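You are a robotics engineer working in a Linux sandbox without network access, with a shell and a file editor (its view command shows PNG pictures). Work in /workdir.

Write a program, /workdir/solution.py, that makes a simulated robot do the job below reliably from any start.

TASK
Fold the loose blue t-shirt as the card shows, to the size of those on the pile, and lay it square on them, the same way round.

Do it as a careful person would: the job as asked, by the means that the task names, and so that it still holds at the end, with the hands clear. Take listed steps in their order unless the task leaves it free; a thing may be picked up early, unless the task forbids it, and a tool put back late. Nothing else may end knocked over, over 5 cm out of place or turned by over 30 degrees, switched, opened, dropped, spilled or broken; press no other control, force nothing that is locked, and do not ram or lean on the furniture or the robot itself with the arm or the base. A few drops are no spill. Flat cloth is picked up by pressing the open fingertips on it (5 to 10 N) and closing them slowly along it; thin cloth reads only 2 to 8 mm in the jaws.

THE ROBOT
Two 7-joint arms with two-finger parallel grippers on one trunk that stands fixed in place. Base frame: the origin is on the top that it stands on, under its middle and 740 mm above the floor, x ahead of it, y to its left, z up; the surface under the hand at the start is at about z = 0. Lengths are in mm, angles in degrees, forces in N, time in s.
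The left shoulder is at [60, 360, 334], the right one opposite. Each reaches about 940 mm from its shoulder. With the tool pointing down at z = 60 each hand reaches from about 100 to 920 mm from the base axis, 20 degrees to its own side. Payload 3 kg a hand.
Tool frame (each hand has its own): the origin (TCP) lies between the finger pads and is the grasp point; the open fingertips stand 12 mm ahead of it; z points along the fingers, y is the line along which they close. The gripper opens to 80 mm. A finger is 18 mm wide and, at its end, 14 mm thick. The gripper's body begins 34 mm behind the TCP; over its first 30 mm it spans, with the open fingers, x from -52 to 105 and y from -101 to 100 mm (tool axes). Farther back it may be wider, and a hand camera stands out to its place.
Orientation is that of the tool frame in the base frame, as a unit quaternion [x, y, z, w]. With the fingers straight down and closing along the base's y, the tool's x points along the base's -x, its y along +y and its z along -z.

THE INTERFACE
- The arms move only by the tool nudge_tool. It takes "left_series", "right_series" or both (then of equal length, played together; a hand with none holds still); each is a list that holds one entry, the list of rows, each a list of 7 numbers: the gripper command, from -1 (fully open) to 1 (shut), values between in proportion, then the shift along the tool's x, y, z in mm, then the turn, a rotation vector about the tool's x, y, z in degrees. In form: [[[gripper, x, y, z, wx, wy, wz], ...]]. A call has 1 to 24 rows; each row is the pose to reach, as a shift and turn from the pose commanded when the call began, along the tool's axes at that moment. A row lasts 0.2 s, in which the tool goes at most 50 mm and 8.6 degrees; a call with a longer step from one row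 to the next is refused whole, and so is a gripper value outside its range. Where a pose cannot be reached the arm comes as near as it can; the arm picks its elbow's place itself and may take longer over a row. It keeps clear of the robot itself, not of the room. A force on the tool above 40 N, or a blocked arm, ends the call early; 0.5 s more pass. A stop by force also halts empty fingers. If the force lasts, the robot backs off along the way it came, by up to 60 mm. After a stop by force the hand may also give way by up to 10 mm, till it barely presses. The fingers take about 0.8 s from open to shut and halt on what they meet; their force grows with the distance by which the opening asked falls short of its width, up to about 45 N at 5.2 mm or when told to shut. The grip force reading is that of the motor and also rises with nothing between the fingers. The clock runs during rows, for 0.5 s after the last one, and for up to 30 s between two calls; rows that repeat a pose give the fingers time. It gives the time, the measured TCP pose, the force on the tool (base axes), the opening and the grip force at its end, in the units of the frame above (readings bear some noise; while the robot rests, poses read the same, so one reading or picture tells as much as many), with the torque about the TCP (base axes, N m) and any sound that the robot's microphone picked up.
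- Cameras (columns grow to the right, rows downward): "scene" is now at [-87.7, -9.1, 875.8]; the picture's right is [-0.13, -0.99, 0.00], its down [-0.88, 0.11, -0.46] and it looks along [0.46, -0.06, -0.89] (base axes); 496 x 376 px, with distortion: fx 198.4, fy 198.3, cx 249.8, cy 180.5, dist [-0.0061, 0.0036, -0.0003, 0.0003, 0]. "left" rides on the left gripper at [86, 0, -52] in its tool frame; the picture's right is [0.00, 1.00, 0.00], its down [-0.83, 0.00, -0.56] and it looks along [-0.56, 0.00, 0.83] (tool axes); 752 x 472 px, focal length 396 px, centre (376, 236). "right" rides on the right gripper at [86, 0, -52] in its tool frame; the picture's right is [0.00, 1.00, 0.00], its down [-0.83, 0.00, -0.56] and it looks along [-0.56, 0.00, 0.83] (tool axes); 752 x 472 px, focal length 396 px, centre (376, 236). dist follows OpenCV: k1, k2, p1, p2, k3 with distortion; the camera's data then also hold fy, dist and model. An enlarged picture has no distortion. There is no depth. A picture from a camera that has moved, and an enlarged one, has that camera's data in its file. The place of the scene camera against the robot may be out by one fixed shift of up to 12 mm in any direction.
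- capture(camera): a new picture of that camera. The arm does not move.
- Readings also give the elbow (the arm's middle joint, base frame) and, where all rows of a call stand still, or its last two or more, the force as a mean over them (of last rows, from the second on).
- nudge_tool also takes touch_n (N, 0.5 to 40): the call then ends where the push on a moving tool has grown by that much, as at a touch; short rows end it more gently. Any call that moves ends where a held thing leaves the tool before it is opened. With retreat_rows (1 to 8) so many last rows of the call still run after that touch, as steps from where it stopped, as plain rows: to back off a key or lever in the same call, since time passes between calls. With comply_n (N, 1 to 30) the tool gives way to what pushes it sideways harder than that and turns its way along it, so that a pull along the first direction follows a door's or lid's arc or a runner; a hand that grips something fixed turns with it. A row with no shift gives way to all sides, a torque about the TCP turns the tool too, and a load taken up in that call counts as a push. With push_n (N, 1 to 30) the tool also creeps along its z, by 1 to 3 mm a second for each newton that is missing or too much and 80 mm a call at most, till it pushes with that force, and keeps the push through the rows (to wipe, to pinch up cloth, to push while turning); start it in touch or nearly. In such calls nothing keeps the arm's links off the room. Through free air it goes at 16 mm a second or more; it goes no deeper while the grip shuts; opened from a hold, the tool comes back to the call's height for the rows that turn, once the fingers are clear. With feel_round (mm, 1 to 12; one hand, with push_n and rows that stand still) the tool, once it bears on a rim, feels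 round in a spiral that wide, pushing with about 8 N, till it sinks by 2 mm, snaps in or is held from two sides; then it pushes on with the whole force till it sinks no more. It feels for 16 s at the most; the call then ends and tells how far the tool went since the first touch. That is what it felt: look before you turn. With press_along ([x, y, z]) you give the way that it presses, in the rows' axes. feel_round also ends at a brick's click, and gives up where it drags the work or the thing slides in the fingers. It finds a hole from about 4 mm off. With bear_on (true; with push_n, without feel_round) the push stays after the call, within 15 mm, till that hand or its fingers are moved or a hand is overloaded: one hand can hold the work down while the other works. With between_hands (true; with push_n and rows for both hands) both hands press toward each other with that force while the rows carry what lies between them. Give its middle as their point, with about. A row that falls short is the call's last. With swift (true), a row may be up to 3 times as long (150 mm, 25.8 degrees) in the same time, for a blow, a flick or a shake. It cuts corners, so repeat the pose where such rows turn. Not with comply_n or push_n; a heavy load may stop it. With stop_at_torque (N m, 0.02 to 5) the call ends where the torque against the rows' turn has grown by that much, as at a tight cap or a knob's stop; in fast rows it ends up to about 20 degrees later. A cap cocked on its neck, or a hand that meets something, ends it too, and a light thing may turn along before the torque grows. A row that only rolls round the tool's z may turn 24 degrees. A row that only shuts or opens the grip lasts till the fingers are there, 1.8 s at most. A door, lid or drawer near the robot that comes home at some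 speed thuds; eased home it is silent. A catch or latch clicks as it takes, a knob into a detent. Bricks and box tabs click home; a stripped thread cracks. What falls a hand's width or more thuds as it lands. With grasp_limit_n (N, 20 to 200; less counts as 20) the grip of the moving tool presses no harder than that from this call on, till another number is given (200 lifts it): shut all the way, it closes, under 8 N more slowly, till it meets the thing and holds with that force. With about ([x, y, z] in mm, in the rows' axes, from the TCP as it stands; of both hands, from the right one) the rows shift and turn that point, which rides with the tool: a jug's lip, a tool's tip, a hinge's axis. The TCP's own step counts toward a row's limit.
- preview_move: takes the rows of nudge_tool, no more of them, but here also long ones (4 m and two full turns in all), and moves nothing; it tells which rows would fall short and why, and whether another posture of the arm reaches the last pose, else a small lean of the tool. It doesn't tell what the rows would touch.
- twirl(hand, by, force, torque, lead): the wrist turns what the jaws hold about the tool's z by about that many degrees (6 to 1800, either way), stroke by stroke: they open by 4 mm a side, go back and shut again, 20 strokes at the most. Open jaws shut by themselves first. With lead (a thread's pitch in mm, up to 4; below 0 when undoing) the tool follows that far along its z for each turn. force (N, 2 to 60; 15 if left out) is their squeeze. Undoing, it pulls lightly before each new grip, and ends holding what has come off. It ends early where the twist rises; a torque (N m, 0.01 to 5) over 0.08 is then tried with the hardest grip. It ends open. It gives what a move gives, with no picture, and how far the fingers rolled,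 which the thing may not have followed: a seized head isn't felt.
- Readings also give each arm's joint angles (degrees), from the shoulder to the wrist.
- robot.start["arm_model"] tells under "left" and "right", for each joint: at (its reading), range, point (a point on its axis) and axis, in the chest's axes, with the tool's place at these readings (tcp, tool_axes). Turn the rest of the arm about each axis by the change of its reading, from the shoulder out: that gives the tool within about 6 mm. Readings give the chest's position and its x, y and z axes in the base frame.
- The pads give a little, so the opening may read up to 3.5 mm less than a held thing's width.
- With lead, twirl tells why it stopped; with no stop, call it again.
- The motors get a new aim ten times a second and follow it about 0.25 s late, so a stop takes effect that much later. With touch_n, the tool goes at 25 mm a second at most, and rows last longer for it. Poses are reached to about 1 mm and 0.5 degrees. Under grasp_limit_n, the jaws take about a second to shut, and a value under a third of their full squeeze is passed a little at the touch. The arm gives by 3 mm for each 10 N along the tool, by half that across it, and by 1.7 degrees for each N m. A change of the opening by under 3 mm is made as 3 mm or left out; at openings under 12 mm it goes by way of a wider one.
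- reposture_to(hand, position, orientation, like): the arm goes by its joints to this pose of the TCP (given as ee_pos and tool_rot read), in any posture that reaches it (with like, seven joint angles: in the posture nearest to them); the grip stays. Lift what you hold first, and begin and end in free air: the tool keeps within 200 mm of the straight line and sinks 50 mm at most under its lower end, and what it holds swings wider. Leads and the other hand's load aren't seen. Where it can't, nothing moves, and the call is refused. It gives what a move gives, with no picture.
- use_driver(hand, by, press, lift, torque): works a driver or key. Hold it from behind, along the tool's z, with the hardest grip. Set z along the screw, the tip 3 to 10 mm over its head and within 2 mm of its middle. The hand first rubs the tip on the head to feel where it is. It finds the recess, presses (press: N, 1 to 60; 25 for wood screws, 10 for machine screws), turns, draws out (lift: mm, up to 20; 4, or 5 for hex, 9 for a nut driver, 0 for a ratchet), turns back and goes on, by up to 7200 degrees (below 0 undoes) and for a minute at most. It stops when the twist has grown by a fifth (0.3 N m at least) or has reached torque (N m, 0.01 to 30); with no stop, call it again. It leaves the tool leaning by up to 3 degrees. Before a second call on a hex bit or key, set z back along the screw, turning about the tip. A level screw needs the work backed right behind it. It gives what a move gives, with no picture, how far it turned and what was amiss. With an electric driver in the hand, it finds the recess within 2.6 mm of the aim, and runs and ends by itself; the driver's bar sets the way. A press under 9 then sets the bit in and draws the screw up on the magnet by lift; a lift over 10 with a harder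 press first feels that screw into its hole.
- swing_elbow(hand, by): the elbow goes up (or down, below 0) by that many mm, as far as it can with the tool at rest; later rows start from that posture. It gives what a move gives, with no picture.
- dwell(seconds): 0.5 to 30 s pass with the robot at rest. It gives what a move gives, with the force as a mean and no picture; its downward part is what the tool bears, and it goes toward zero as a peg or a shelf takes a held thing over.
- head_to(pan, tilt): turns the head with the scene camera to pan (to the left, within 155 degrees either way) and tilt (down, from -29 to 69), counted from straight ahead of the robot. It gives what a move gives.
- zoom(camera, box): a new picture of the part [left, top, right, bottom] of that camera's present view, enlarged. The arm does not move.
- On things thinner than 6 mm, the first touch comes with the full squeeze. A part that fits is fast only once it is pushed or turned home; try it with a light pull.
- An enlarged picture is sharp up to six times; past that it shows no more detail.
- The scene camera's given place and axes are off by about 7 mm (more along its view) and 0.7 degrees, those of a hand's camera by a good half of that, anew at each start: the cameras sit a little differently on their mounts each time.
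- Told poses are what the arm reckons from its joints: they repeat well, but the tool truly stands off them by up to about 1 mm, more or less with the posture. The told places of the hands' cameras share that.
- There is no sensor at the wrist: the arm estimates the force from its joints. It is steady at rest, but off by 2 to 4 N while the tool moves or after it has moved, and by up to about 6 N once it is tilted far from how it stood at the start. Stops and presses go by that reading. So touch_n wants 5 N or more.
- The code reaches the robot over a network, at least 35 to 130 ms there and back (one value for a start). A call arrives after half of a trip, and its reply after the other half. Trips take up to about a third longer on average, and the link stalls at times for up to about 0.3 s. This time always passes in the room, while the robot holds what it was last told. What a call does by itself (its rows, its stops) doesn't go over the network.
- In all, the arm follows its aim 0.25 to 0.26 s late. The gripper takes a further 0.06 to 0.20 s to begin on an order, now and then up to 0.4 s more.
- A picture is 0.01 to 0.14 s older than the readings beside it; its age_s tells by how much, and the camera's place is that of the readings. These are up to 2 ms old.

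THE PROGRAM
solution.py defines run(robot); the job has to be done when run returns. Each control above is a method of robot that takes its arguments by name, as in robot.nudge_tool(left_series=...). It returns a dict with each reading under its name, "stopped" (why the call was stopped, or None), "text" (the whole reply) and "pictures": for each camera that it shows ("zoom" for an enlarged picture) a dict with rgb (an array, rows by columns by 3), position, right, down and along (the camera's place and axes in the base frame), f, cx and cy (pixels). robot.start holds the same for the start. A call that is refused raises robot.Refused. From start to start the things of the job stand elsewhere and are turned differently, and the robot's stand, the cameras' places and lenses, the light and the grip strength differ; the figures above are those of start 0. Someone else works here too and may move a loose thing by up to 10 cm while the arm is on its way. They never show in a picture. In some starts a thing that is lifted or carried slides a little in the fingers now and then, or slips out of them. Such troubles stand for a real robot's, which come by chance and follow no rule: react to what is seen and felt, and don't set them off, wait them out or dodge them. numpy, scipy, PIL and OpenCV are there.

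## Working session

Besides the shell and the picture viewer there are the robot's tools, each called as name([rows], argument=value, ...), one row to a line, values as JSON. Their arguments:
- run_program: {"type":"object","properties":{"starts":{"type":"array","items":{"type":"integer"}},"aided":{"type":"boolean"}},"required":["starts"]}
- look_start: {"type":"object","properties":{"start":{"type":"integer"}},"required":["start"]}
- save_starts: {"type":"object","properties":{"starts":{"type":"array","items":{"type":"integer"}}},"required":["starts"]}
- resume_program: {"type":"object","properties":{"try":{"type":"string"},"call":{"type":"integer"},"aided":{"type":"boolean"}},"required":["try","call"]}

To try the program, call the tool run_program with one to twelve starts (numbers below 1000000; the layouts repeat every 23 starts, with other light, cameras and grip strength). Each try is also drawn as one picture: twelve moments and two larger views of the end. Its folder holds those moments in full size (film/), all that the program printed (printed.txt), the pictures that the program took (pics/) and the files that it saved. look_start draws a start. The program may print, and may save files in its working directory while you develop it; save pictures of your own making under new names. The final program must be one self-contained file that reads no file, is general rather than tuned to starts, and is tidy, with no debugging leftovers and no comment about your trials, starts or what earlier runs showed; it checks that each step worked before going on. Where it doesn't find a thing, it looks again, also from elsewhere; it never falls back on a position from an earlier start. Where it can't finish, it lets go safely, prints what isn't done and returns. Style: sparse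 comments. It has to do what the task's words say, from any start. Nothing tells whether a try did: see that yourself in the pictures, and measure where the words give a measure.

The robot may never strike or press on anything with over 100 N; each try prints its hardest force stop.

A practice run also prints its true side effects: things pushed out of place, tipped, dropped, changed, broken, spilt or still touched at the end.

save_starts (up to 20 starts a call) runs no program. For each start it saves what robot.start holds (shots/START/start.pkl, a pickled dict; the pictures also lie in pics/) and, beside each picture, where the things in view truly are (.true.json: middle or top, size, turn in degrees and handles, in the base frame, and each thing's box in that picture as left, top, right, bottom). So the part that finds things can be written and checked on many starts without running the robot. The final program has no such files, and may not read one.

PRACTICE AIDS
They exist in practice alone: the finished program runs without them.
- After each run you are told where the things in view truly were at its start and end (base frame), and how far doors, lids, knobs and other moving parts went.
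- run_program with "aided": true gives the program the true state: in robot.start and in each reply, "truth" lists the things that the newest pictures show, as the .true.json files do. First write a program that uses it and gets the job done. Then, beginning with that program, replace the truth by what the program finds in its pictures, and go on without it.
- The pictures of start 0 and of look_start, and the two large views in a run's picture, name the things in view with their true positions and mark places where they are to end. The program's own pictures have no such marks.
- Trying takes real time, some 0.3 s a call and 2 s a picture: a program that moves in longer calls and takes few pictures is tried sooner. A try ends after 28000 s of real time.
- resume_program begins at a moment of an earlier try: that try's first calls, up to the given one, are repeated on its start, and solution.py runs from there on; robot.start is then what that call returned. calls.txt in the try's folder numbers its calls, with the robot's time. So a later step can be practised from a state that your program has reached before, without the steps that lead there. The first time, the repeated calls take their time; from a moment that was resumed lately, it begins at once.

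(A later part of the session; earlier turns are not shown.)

```bash
cd /workdir; ls; ls dev; wc -l dev/*.py; cat dev/mk.sh
```

```text
__pycache__
dev
pics
runs
shots
solution.py
start0
tmp
big.py
core.py
dbg.py
devlib.py
e1.py
e10.py
e11.py
e12.py
e13.py
e14.py
e15.py
e16.py
e17.py
e18.py
e19.py
e2.py
e20.py
e21.py
e22.py
e23.py
e24.py
e25.py
e26.py
e27.py
e28.py
e29.py
e3.py
e30.py
e4.py
e5.py
e6.py
e7.py
e8.py
e9.py
ends.py
f1.py
f2.py
fit.py
fold.py
job.py
job_old.py
lib0.py
lib1.py
main.py
mk.sh
mock.py
mont.py
off.py
r1.py
room.py
rows.py
scan.py
see.py
spread.py
stack.py
sum.sh
top.py
tow.py
    16 dev/big.py
   193 dev/core.py
    35 dev/dbg.py
    13 dev/devlib.py
    20 dev/e1.py
    64 dev/e10.py
    58 dev/e11.py
    23 dev/e12.py
    66 dev/e13.py
    52 dev/e14.py
    38 dev/e15.py
    55 dev/e16.py
    10 dev/e17.py
    25 dev/e18.py
    31 dev/e19.py
    23 dev/e2.py
     3 dev/e20.py
     5 dev/e21.py
    24 dev/e22.py
    23 dev/e23.py
    15 dev/e24.py
     6 dev/e25.py
    29 dev/e26.py
    13 dev/e27.py
    20 dev/e28.py
     8 dev/e29.py
    23 dev/e3.py
    16 dev/e30.py
    49 dev/e4.py
    28 dev/e5.py
    25 dev/e6.py
    27 dev/e7.py
    88 dev/e8.py
    47 dev/e9.py
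    19 dev/ends.py
    50 dev/f1.py
    61 dev/f2.py
   121 dev/fit.py
   120 dev/fold.py
   170 dev/job.py
   114 dev/job_old.py
    90 dev/lib0.py
    79 dev/lib1.py
    10 dev/main.py
    54 dev/mock.py
    16 dev/mont.py
     8 dev/off.py
     2 dev/r1.py
    59 dev/room.py
    13 dev/rows.py
    27 dev/scan.py
   103 dev/see.py
   148 dev/spread.py
    67 dev/stack.py
     9 dev/top.py
    36 dev/tow.py
  2547 total
#!/bin/bash
cd /workdir; cat dev/core.py dev/fit.py dev/room.py dev/see.py dev/tow.py dev/dbg.py dev/job.py dev/spread.py dev/fold.py dev/stack.py dev/top.py dev/devlib.py "$@" > solution.py; python -m py_compile solution.py && echo ok
```

```bash
cd /workdir; cat dev/core.py
```

```text
import itertools

import numpy as np
import cv2
from scipy import ndimage as ndi
from scipy.optimize import least_squares
from scipy.spatial.transform import Rotation as Rot

HANDS = ("left", "right")
SIDE = {"left": 1, "right": -1}
FOOT = {"left": np.array([60.0, 360.0]), "right": np.array([60.0, -360.0])}
OPEN, SHUT = -1.0, 1.0
SWING = 6


def unit(v):
    return np.asarray(v, float) / max(np.linalg.norm(v), 1e-9)


def perp(u):
    return np.array([-u[1], u[0]])


def heading(v):
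    return float(np.degrees(np.arctan2(v[1], v[0])))


def along(deg):
    return np.array([np.cos(np.radians(deg)), np.sin(np.radians(deg))])


def wrap(a, period=360.0):
    return (a + period / 2) % period - period / 2


def at(p, z):
    return np.array([p[0], p[1], z], float)


def dist(a, b):
    return float(np.linalg.norm(np.asarray(a, float) - b))


def jaws(mm):
    return 1 - mm / 40.0


def ori(yaw=0.0, lean=0.0, roll=0.0):
    """Fingers down, closing across the heading yaw; their tips lean toward it and roll to its left."""
    return Rot.from_euler("ZYX", np.stack(np.broadcast_arrays(yaw, 180 - np.asarray(lean), -np.asarray(roll)), -1), degrees=True)


class Trouble(Exception):
    """A step did not work; the job looks again and goes on from what it sees."""


class Arms:
    """Moves the hands. An aim is (x, y, z, yaw, lean, roll, grip); a waypoint is (place, turn, grip), where None keeps a value."""

    def __init__(self, robot):
        self.robot, self.now = robot, robot.start
        self.aim = {h: np.r_[self.measured(h), np.clip(jaws(self.width(h)), -1, 1)] for h in HANDS}
        for h in HANDS:  # DEV
            if self.width(h) < 25 and self.now[h + "_gripper_force"] > 2: self.aim[h][6] = SHUT  # DEV

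    def measured(self, h):
        yaw, pitch, roll = (Rot.from_quat(self.now[h + "_tool_rot"]) * ori().inv()).as_euler("ZYX", degrees=True)
        joints = self.now[h + "_joint angles"]
        wound = SIDE[h] * (joints[6] - joints[0])
        return np.r_[self.now[h + "_ee_pos"], wound + wrap(yaw - wound), -pitch, roll]

    def pos(self, h):
        return self.aim[h][:3].copy()

    def turn(self, h):
        return self.aim[h][3:5].copy()

    def width(self, h):
        return self.now[h + "_grip_width"]

    def holds(self, h):
        return self.aim[h][6] == SHUT and 0.9 < self.width(h) < 40

    def series(self, h, rows):
        back = ori(*self.aim[h][3:6]).inv()
        turns = (back * ori(*rows[:, 3:6].T)).as_rotvec(degrees=True)
        return [np.c_[rows[:, 6], back.apply(rows[:, :3] - self.pos(h)), turns].tolist()]

    def play(self, rows, **options):
        """Runs each hand's rows of aims; True if all were reached."""
        for first in range(0, max(map(len, rows.values())), 24):
            part = {h: r[first:first + 24] for h, r in rows.items()}
            self.now = self.robot.nudge_tool(**{h + "_series": self.series(h, r) for h, r in part.items()}, **options)
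            stop = self.now["stopped"]
            reached = not stop
            self.aim.update({h: r[-1].copy() for h, r in part.items()})
            trace(self, part, options)  # DEV
            for h, aim in self.aim.items():
                pose = self.measured(h)
                if dist(pose[:3], aim[:3]) > 12 or dist(wrap(pose[3:] - aim[3:6]), 0) > 6 or "now the measured one" in (stop or ""):
                    aim[:6], reached = pose, False
                elif stop and h in part:
                    aim[:3] = pose[:3]
            if not reached:
                return False
        return True

    def rows(self, ways, step=48.0):
        """Rows that take the hands through their waypoints together."""
        ways = {h: [way] if isinstance(way, tuple) else way for h, way in ways.items()}
        rows = {h: [self.aim[h]] for h in ways}
        for i in range(max(map(len, ways.values()))):
            goals = {h: rows[h][-1].copy() for h in ways}
            for h, way in ways.items():
                for part, value in zip((slice(0, 3), slice(3, 5), 6), way[min(i, len(way) - 1)]):
                    if value is not None:
                        goals[h][part] = value
                goals[h][5] = 0
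            legs = [goals[h] - rows[h][-1] for h in ways]
            n = int(np.ceil(max(max(dist(d[:3], 0) / step, (dist(d[3:5], 0) + abs(d[5])) / 8.3, 1) for d in legs)))
            for h in ways:
                leg = np.linspace(rows[h][-1], goals[h], n + 1)[1:]
                leg[:, 6] = goals[h][6]
                rows[h] += list(leg)
        return {h: np.array(r[1:]) for h, r in rows.items()}

    def move(self, ways, step=48.0, rest=0, smooth=False, **options):
        """A smooth move is averaged over one swing of the hanging shirt, which leaves that still."""
        rows = {h: np.vstack([r] + [r[-1]] * rest) for h, r in self.rows(ways, step).items()}
        if smooth:
            for h, r in rows.items():
                padded = np.vstack([self.aim[h]] * (SWING - 1) + [r] + [r[-1]] * (SWING - 1))
                rows[h] = np.array([np.r_[padded[i:i + SWING, :6].mean(0), r[-1, 6]] for i in range(len(r) + SWING - 1)])
        return self.play(rows, **options)

    def go(self, ways, **options):
        if not self.move(ways, **options):
            raise Trouble("a move fell short")

    def posture(self, h, p, turn):
        """Joint angles from which the elbow stays upright as the arm swings in to its work."""
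        inward = -SIDE[h] * heading(np.asarray(p[:2]) - FOOT[h])
        twist = np.clip(0.5 * (inward - 30), -20, 10)
        return [float(v) for v in (inward - twist, -15, twist, 130, 0, 65, inward + SIDE[h] * turn[0])]

    def reposture(self, h, p, turn):
        like = self.posture(h, p, turn)
        self.now = self.robot.reposture_to(hand=h, position=[float(v) for v in p], orientation=ori(*turn).as_quat().tolist(), like=like)
        open("trace.txt", "a").write(f"{self.now['t']} repost {h} {self.now[h + '_ee_pos']} q{[round(v) for v in self.now[h + '_joint angles']]}\n")  # DEV
        pose = self.measured(h)
        self.aim[h][:6] = np.r_[p, turn, 0] if dist(pose[:3], p) < 5 else pose


# Top views are maps of the table: far side up, the robot's left on the left.
MAP_X, MAP_Y, CELL, MAP_SHAPE = 800.0, 700.0, 2.0, (470, 820)


def map_xy(rows, cols):
    return np.stack([MAP_X - np.asarray(rows) * CELL, MAP_Y - np.asarray(cols) * CELL], -1)


def map_px(p):
    p = np.asarray(p, float)
    return np.stack([MAP_Y - p[..., 1], MAP_X - p[..., 0]], -1) / CELL


MAP = map_xy(*np.indices(MAP_SHAPE))


def points(mask):
    return map_xy(*np.nonzero(mask))


def project(pic, p):
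    d = np.asarray(p, float) - pic["position"]
    depth = np.maximum(d @ pic["along"], 1e-3)
    return np.stack([pic["f"] * (d @ pic["right"]) / depth + pic["cx"] - 0.5,
                     pic.get("fy", pic["f"]) * (d @ pic["down"]) / depth + pic["cy"] - 0.5], -1)


def top_view(pic, z=3.0, image=None):
    uv = project(pic, np.dstack([MAP, np.full(MAP_SHAPE, z)])).astype(np.float32)
    return cv2.remap(np.asarray(pic["rgb"]) if image is None else image, uv, None, cv2.INTER_LINEAR)


def warmth(rgb, dark=12):
    f = cv2.GaussianBlur(rgb.astype(np.float32), (0, 0), 0.7)
    return (f[..., 0] - f[..., 2]) / (f[..., 0] + f[..., 2] + dark)


def largest(mask):
    labels, n = ndi.label(mask)
    return labels == 1 + np.argmax(ndi.sum(mask, labels, range(1, n + 1))) if n else mask
```

```bash
cd /workdir; cat dev/fit.py dev/room.py dev/see.py dev/tow.py dev/dbg.py
```

```text
# Half the outline of the flat shirt: (across, down from the collar tips), from the neck to the hem.
HALF = np.array([(0, 21), (32, 16), (58, 0), (85, 17), (162, 48), (239, 88), (266, 112),
                 (207, 203), (175, 198), (173, 472), (0, 472)], float)


def resample(line, step):
    s = np.r_[0, np.cumsum(np.linalg.norm(np.diff(line, axis=0), axis=1))]
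    t = np.arange(step / 2, s[-1], step)
    return np.stack([np.interp(t, s, line[:, k]) for k in (0, 1)], 1)


def outline(half):
    """Points round a symmetric outline and their outward normals."""
    p = resample(half, 6.0)
    d = np.gradient(p, axis=0)
    n = np.stack([d[:, 1], -d[:, 0]], 1) / np.linalg.norm(d, axis=1, keepdims=True)
    return np.vstack([p, p * [-1, 1]]), np.vstack([n, n * [-1, 1]])


class Frame:
    """Where a garment lies: the middle of its collar end and the heading from there to the hem."""

    def __init__(self, origin, down):
        self.origin, self.heading = np.array(origin, float), float(down)
        self.down = along(down)
        self.side = perp(self.down)
        self.axes = np.array([self.side, self.down])

    def table(self, p):
        return self.origin + np.asarray(p, float) @ self.axes

    def own(self, p):
        return (np.asarray(p, float)[..., :2] - self.origin) @ self.axes.T


class Shape:
    """A silhouette in the top view."""

    def __init__(self, mask):
        self.mask = mask
        self.points = points(mask)
        self.area = mask.sum() * CELL ** 2
        self.depth = ndi.gaussian_filter(ndi.distance_transform_edt(mask) - ndi.distance_transform_edt(~mask), 1) * CELL

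    def inside(self, p):
        """How far within the edge points lie; below zero outside."""
        return ndi.map_coordinates(self.depth, np.moveaxis(map_px(np.atleast_2d(p))[..., ::-1], -1, 0), order=1, mode="nearest")

    def agreement(self, frame, model, slack=7.0):
        p, n = frame.table(model[0]), model[1] @ frame.axes
        facing = (self.inside(p - 4 * n) - self.inside(p + 4 * n)) / 8
        return np.exp(-(self.inside(p) / slack) ** 2 / 2) * np.clip((facing - 0.5) / 0.35, 0, 1)

    def refine(self, frame, model, slacks=(14, 9, 6)):
        x = np.r_[frame.origin, frame.heading]
        for slack in slacks:
            w = np.sqrt(self.agreement(Frame(x[:2], x[2]), model, slack))
            x = least_squares(lambda v: np.r_[w * self.inside(Frame(v[:2], v[2]).table(model[0])), 0.05 * (v - x)],
                              x, x_scale=[1, 1, 0.3], max_nfev=8).x
        return Frame(x[:2], x[2])

    def fits(self, model, headings=range(0, 360, 5), count=6):
        """The best places for a model outline, of which only a part may show."""
        shrink, reach = 3, 64
        field = cv2.resize(self.mask.astype(np.float32), None, fx=1 / shrink, fy=1 / shrink, interpolation=cv2.INTER_AREA)
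        middle = model[0].mean(0)
        found = []
        for down in headings:
            axes = Frame((0, 0), down).axes
            kernel = np.zeros((2 * reach + 1,) * 2, np.float32)
            for gap in (-12, -6, 6, 12):
                q = np.round(reach - (model[0] - middle + gap * model[1]) @ axes / (CELL * shrink)).astype(int)
                np.add.at(kernel, (q[:, 0], q[:, 1]), -np.sign(gap))
            score = cv2.filter2D(field, -1, kernel, borderType=cv2.BORDER_CONSTANT)
            r, c = np.unravel_index(score.argmax(), score.shape)
            found.append((score.max(), Frame(map_xy(r * shrink + 1, c * shrink + 1) - middle @ axes, down)))
        peaks = [f for i, f in enumerate(found) if f[0] >= max(found[i - 1][0], found[(i + 1) % len(found)][0])]
        frames = [self.refine(f, model) for _, f in sorted(peaks, key=lambda f: -f[0])[:count]]
        return sorted(frames, key=lambda f: -self.agreement(f, model).sum())

    def shift(self, cloth, table, p, reach=60, size=75):
        """How far the silhouette has to be moved to agree with a closer look round p."""
        c, r = np.round(map_px(p)).astype(int)
        pad = reach + size
        seen = np.pad(cloth.astype(np.float32) - table, pad)[r + reach:r + pad + size + 1, c + reach:c + pad + size + 1]
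        known = np.pad(np.tanh(self.depth / 4).astype(np.float32), pad, constant_values=-1)[r:r + 2 * pad + 1, c:c + 2 * pad + 1]
        moves = (np.moveaxis(np.indices((2 * reach + 1,) * 2), 0, -1) - reach) * CELL
        score = cv2.matchTemplate(known, seen, cv2.TM_CCORR) - 4 * np.linalg.norm(moves, axis=-1)
        return moves[np.unravel_index(score.argmax(), score.shape)]

    def edge(self, p, out, within=35.0):
        """Where a line through p leaves the silhouette, or None."""
        line = p + np.arange(-within, within)[:, None] * unit(out)
        d = self.inside(line)
        leaves = np.nonzero((d[:-1] > 0) & (d[1:] <= 0))[0]
        return line[leaves[np.argmin(np.abs(leaves - within))]] + unit(out) / 2 if len(leaves) else None

    def tip(self, p, out, within=45.0):
        """The farthest point in a direction, near p, or None."""
        near = self.points[np.linalg.norm(self.points - p, axis=1) < within]
        if not len(near):
            return None
        k = near @ unit(out)
        return near[k > k.max() - 2.5].mean(0) + unit(out) * 2

    def corners(self):
        """The outer corners: each one's place, the way out of it and how sharp it is."""
        found = []
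        for p in cv2.approxPolyDP(cv2.convexHull(self.points.astype(np.float32)), 10, True)[:, 0].astype(float):
            near = self.points[np.linalg.norm(self.points - p, axis=1) < 45]
            found.append((p, unit(p - near.mean(0)), 1 - len(near) * CELL ** 2 / (np.pi * 45 ** 2 / 2)))
        return found


SHIRT = outline(HALF)
AREA = 2 * cv2.contourArea(HALF.astype(np.float32))
TOP = tuple(a[(SHIRT[0][:, 1] < 70)] for a in SHIRT)
BODY = tuple(a[(SHIRT[0][:, 1] > 260)] for a in SHIRT)
AHEAD = range(-30, 31, 5)


# Balls (x, y, z, radius in tool axes) that cover a hand, its camera and its wrist.
BALLS = np.array([(0, 72, -62, 32), (0, -72, -62, 32), (0, 26, -70, 38), (0, -26, -70, 38), (80, 0, -60, 28),
                  (-30, 0, -56, 24), (0, 0, -135, 50), (0, 0, -205, 58), (0, 0, -275, 58)], float)
RADII = np.r_[BALLS[:, 3], 64]
LEANS = range(-36, 37, 6)


def skeleton(h, p, q):
    """The balls' middles for one or many turns of the hand; the last is the middle of the wrist."""
    m = q.as_matrix().reshape(-1, 3, 3)
    balls = np.asarray(p, float) + BALLS[:, :3] @ m.transpose(0, 2, 1)
    z = m[:, :, 2]
    joint = p - 210 * z
    back = at(FOOT[h], 650) - joint
    back -= z * (back * z).sum(1, keepdims=True)
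    wrist = joint + 88 * back / np.linalg.norm(back, axis=1, keepdims=True)
    return np.concatenate([balls, wrist[:, None]], 1)


def apart(aims):
    a, b = (skeleton(h, aims[h][:3], ori(*aims[h][3:5]))[0] for h in HANDS)
    return float((np.linalg.norm(a[:, None] - b, axis=2) - RADII[:, None] - RADII).min())


class Room:
    """The wall behind the table, and the near left corner of the tent card in front of it."""

    def __init__(self, wall, card):
        self.wall, self.card = wall, card
        self.right = max(-240.0, card.origin[1] + 130, card.table([0, 200])[1] + 130)
        self.middle = max(0.0, self.right + 165)
        self.free = (MAP[..., 0] < wall + 10) & (MAP[..., 0] > 20) & (MAP[..., 1] > -380) & (self.card_gap(MAP, 0) > 0)

    def card_gap(self, p, z):
        side, depth = np.moveaxis(self.card.own(p), -1, 0)
        front = 0.33 * z - 0.94 * depth
        return np.maximum(np.hypot(np.maximum(side, 0), np.maximum(front, 0)) + np.minimum(np.maximum(side, front), 0), z - 270)

    def margin(self, h, p, q):
        """The least of a hand's clearance and of what is left of the arm's reach."""
        s = skeleton(h, p, q)
        x, y, z = np.moveaxis(s, -1, 0)
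        gaps = [self.wall + 15 * (z - RADII > 110) - x,
                self.card_gap(s, z),
                np.hypot(x - np.clip(x, 0, np.where(z - RADII < 130, 40, 0)), y) - 38, z + 12]
        gaps += [np.maximum(np.hypot(x - fx, y - fy) - np.where(z - RADII < 60, 105, 85), z - 420) for fx, fy in FOOT.values()]
        reach = np.linalg.norm(s[:, -1] - at(FOOT[h], 334), axis=1)
        return np.minimum.reduce([(np.minimum.reduce(gaps) - RADII).min(1), 0.4 * (reach - 235), 700 - reach])

    def turn(self, h, spots, yaws, leans=LEANS):
        """The plainest turn (yaw, lean) that suits all spots, and its margin; yaws maps each to a cost."""
        out = heading(np.asarray(spots[0])[:2] - FOOT[h])
        yaw, tilt, cost = np.array([(yaw, tilt, cost) for yaw, cost in yaws.items() for tilt in leans], float).T
        wound = SIDE[h] * (yaw - out)
        margin = np.min([self.margin(h, p, ori(yaw, tilt)) for p in spots] + [2 * (105 - wound), 2 * (wound + 170)], 0)
        best = np.argmin(cost + abs(tilt) + 0.08 * abs(wound) + 4 * np.maximum(16 - margin, 0) + 30 * np.maximum(-margin, 0))
        return (yaw[best], tilt[best]), float(margin[best])


SIZE = np.array([214.0, 244.0])
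FOLDED = outline(np.array([(0, -116), (50, -114), (95, -106), (103, -40), (105, 70), (104, 111), (0, 112)], float))


def blue(rgb):
    sure = ndi.binary_opening(warmth(rgb, 100) < -0.21)
    return ndi.binary_opening((warmth(rgb) < -0.25) & ndi.binary_dilation(sure, iterations=2))


# Where the open fingers show to a hand camera that sits as told: columns from the middle, and top row.
PADS = np.array([(152.0, 359.0)] * 2)


def find_pads(pic):
    light = cv2.GaussianBlur(np.asarray(pic["rgb"]).max(2).astype(np.float32), (0, 0), 1.2)[320:440]
    found = []
    for half in (light[:, 110:280], light[:, 641:471:-1]):
        pad, behind = np.percentile(half, [8, 70])
        dark = largest(ndi.binary_opening(half < 0.65 * pad + 0.35 * behind, np.ones((9, 9))))
        inner = np.nonzero(dark.any(0))[0].max(initial=0)
        if inner < 45:
            return PADS
        found.append((265.5 - inner, 320 + np.median(dark[:, inner - 40:inner - 18].argmax(0))))
    return np.array(found)


def remounted(pic, pads, depth=100.0):
    """The picture with its camera put where the view of the fingers shows it to be."""
    seen = depth * PADS[:, 0].sum() / pads[:, 0].sum()
    right = (pads[0, 0] - pads[1, 0]) / 2 * seen / pic["f"]
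    down = ((PADS[0, 1] - pic["cy"]) * depth - (pads[:, 1].mean() - pic["cy"]) * seen) / pic["f"]
    axes = np.array([pic["right"], pic["down"], pic["along"]])
    return dict(pic, position=pic["position"] + np.array([right, down, depth - seen]) @ axes)


def wood(top):
    """The bare table in a top view."""
    warm = warmth(top)
    return warm > 0.55 * np.median(warm[warm > 0.1]) if (warm > 0.1).any() else warm > 0.1


def find_wall(pic):
    bare = ndi.binary_opening(wood(top_view(pic, 0)), iterations=3)[:, (MAP[0, :, 1] > -150) & (MAP[0, :, 1] < 330)]
    rows = np.nonzero(bare.mean(1) > 0.3)[0]
    return float(MAP[rows[0], 0, 0]) if len(rows) else None


def find_card(pic, wall):
    """The card's near left corner, facing along its depth; None if there is none."""
    top = top_view(pic, 0)
    light, bare = top.astype(float).mean(2), wood(top)
    paper = ~bare & ~blue(top) & (light > 0.5 * np.median(light[bare])) & (MAP[..., 0] > 200) & (MAP[..., 0] < wall - 20)
    paper = largest(ndi.binary_opening(ndi.binary_fill_holes(ndi.binary_closing(paper, iterations=2)), iterations=4))
    if paper.sum() * CELL ** 2 < 8000:
        return None
    hull = cv2.approxPolyDP(cv2.convexHull(points(paper).astype(np.float32)), 7, True)[:, 0]
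    a, b = max(zip(hull, np.roll(hull, -1, 0)), key=lambda e: 2 * (e[0][1] - e[1][1]) - dist(*e))
    front = Frame(a, heading(perp(b - a)))
    own = front.own(points(paper))
    return Frame(front.table([own[own[:, 1] < 25, 0].max(), 0]), front.heading)


def relief(pics, xy, heights):
    """The height at each place of a grid, from pictures taken side by side."""
    def grain(pic):
        light = np.log(np.asarray(pic["rgb"], np.float32).sum(2) + 20)
        return cv2.GaussianBlur(light, (0, 0), 0.8) - cv2.GaussianBlur(light, (0, 0), 5)

    grains, score = [grain(p) for p in pics], []
    for z in heights:
        grid = np.dstack([xy, np.full(xy.shape[:2], z)])
        seen = np.array([cv2.remap(g, project(p, grid).astype(np.float32), None, cv2.INTER_LINEAR) for p, g in zip(pics, grains)])
        common, total = (cv2.GaussianBlur(v, (0, 0), 2.5) for v in (seen.mean(0) ** 2, (seen ** 2).mean(0)))
        score.append(common / (total + 1e-6))
    return ndi.median_filter(heights[np.argmax(score, 0)], 5)


def grid(frame, half):
    g = np.arange(-half, half + 1, CELL)
    return frame.table(np.stack(np.meshgrid(g, g), -1))


def pile_mask(top):
    return largest(ndi.binary_fill_holes(ndi.binary_closing(blue(top) & (MAP[..., 1] < -390), iterations=6)))


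def box_frame(shape, toward):
    """The middle of a squarish silhouette, and the way of its sides nearest to a heading."""
    middle, _, angle = cv2.minAreaRect(shape.points.astype(np.float32))
    return Frame(middle, toward + wrap(angle - toward, 90))


def find_pile(pics):
    """The middle of the top shirt, facing toward its collar, and its height."""
    middle = points(pile_mask(top_view(pics[0], 40))).mean(0)
    height = float(np.median(relief(pics, grid(Frame(middle, 0), 70), np.arange(0, 130, 1.0))))
    top = top_view(pics[0], height - 8)
    shape = Shape(pile_mask(top))
    motif = points(ndi.binary_erosion(shape.mask, iterations=6) & wood(top))
    frame = box_frame(shape, heading(shape.points.mean(0) - motif.mean(0)) if len(motif) > 100 else 0)
    return shape.refine(frame, FOLDED), height + 6


# A shirt towed by a corner of its fold follows like a trailer whose axle lies HITCH behind the fingers.
HITCH, SKEW, KNOTS, STEPS = 115.0, 8.0, 6, 24
RIM = np.array([(a, b) for a in (-1, -0.5, 0, 0.5, 1) for b in (-1, -0.5, 0, 0.5, 1) if max(abs(a), abs(b)) == 1]) * (100, 116)
CORNERS = RIM[np.abs(RIM).min(1) >= 100]


def misplaced(frame, goal):
    return float(np.abs(goal.own(frame.table(CORNERS)) - CORNERS).max())


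def trail(frame, grip, bends, length):
    """The ways of the fingers and of the shirt's rim, the headings of the pull, and where the shirt ends."""
    bends = np.interp(np.linspace(0, 1, STEPS), np.linspace(0, 1, len(bends)), bends)
    pull = heading(grip - frame.origin) - SKEW + np.r_[0, np.cumsum(np.degrees(bends * length / STEPS / HITCH))]
    steps = along((pull[1:] + pull[:-1]) / 2).T * length / STEPS
    ahead = along(pull).T
    hand = grip + np.vstack([(0, 0), np.cumsum(steps, 0)]) + HITCH * (ahead - ahead[0])
    middle, turn = hand - dist(grip, frame.origin) * along(pull + SKEW).T, frame.heading + pull - pull[0]
    rim = middle[:, None] + RIM[:, :1] * along(turn + 90).T[:, None] + RIM[:, 1:] * along(turn).T[:, None]
    return hand, rim, pull, Frame(middle[-1], turn[-1])


def tow_plan(start, grip, goal, room):
    """A smooth tow that keeps off the card and the arm's foot as well as it can."""
    def cost(x):
        hand, rim, _, end = trail(start, grip, x[1:], 100 * x[0])
        brush = np.r_[np.linalg.norm(rim - FOOT["right"], axis=2).min(1) - 85, room.card_gap(rim, 0).min(1)]
        knock = np.r_[np.linalg.norm(hand - FOOT["right"], axis=1) - 185, room.card_gap(hand, 0) - 95]
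        return np.r_[0.08 * np.minimum(brush, 0), 0.2 * np.minimum(knock, 0), 2 * x[1:], 3 * np.diff(x[1:]), 0.5 * x[0],
                     0.25 * (end.table(CORNERS) - goal.table(CORNERS)).ravel(), hand[-1] - goal.table(start.own(grip))]

    guess = np.r_[max(dist(start.origin, goal.origin), 10) / 100, np.zeros(KNOTS)]
    x = least_squares(cost, guess, bounds=(np.r_[0, [-1.0] * KNOTS], np.r_[15, [1.0] * KNOTS]), max_nfev=40, ftol=1e-4).x
    return trail(start, grip, x[1:], 100 * x[0])
import time, builtins, pickle
T0 = time.time()
def log(*a):
    with open("log.txt", "a") as f: builtins.print(*[np.round(x, 1).tolist() if isinstance(x, np.ndarray) else (round(float(x), 2) if isinstance(x, (float, np.floating)) else x) for x in a], file=f)
def trace(s, part, options):
    r = s.now
    with open("trace.txt", "a") as f:
        f.write(f"{r['t']} w{time.time()-T0:.0f} n{len(next(iter(part.values())))} {options} " + " | ".join(f"{h[0]} {r[h+'_ee_pos']} e{np.round(s.measured(h)-s.aim[h][:6],0).tolist()} q{[round(v) for v in r[h+'_joint angles']]} w{r[h+'_grip_width']} g{r[h+'_gripper_force']} F{r[h+'_wrist_force']}" for h in part) + "\n")
    if r["stopped"] and "as much as was asked" not in r["stopped"]: log(r["t"], "STOP", r["stopped"][:120])
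    for h in part:
        if dist(s.measured(h), s.aim[h][:6]) > 8 and not options: log(r["t"], "SHORT", h, s.measured(h), "aim", s.aim[h][:6], r[h + "_joint angles"], " / ".join(l for l in r["text"].split("\n") if ": " not in l[:22])[:300])
def shirt_truth(r):
    for t in (r.get("truth") or []):
        if t["name"] == "blue t-shirt": return t
_n = [0]
def save(top, tag, marks=(), t=None, lines=(), crop=(50, 560)):
    im = top[:, :, ::-1].copy()
    for l in lines: cv2.polylines(im, [np.round(map_px(l) * 16).astype(np.int32)], True, (0, 255, 255), 1, cv2.LINE_AA, 4)
    for p in marks: cv2.circle(im, tuple(int(round(v)) for v in map_px(p)), 3, (0, 0, 255), -1)
    if t:
        log("   truth", [[int(v) for v in p] for p in t["own_corners"] + [t["neck"]]], "top", t["top_z"], "corners", [[int(v) for v in p[:2]] for p in t["corners"]])
        for p, s in zip(t["own_corners"] + [t["neck"]], ["H1", "H2", "S1", "S2", "N"]):
            q = tuple(int(round(v)) for v in map_px(p)); cv2.circle(im, q, 2, (0, 255, 0), -1); cv2.putText(im, s, q, 0, 0.4, (0, 255, 0), 1)
    _n[0] += 1
    cv2.imwrite(f"v{_n[0]:02d}_{tag}.png", im[:400 if crop[1] < 600 else None, crop[0]:crop[1]])
def which(robot):
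    xs = [549.7,572.2,484.4,509.5,484.8,549.0,551.6,556.5,534.3,576.9,522.3,636.5,558.0,601.2,601.6,549.6,524.6,514.8,551.5,569.3,607.2,554.9,516.5]
    return int(np.argmin(np.abs(np.array(xs) - robot.start["left_ee_pos"][0])))

def keep(j, tag):
    _n[0] += 1
    pickle.dump(dict(pic=j.pic, truth=j.reply.get("truth"), wall=j.room.wall, card=(j.room.card.origin, j.room.card.heading)), open(f"k{_n[0]:02d}_{tag}.pkl", "wb"))
def sketch(j, tag, frame=None, top=None, marks=(), lines=(), crop=(50, 560)):
    full = np.vstack([HALF, HALF[::-1] * [-1, 1]]); _n[0] -= 1
    save(j.top, tag, marks, shirt_truth(j.reply), list(lines) + ([frame.table(full)] if frame else []) + ([top.table(full[full[:, 1] < 60])] if top else []), crop)
```

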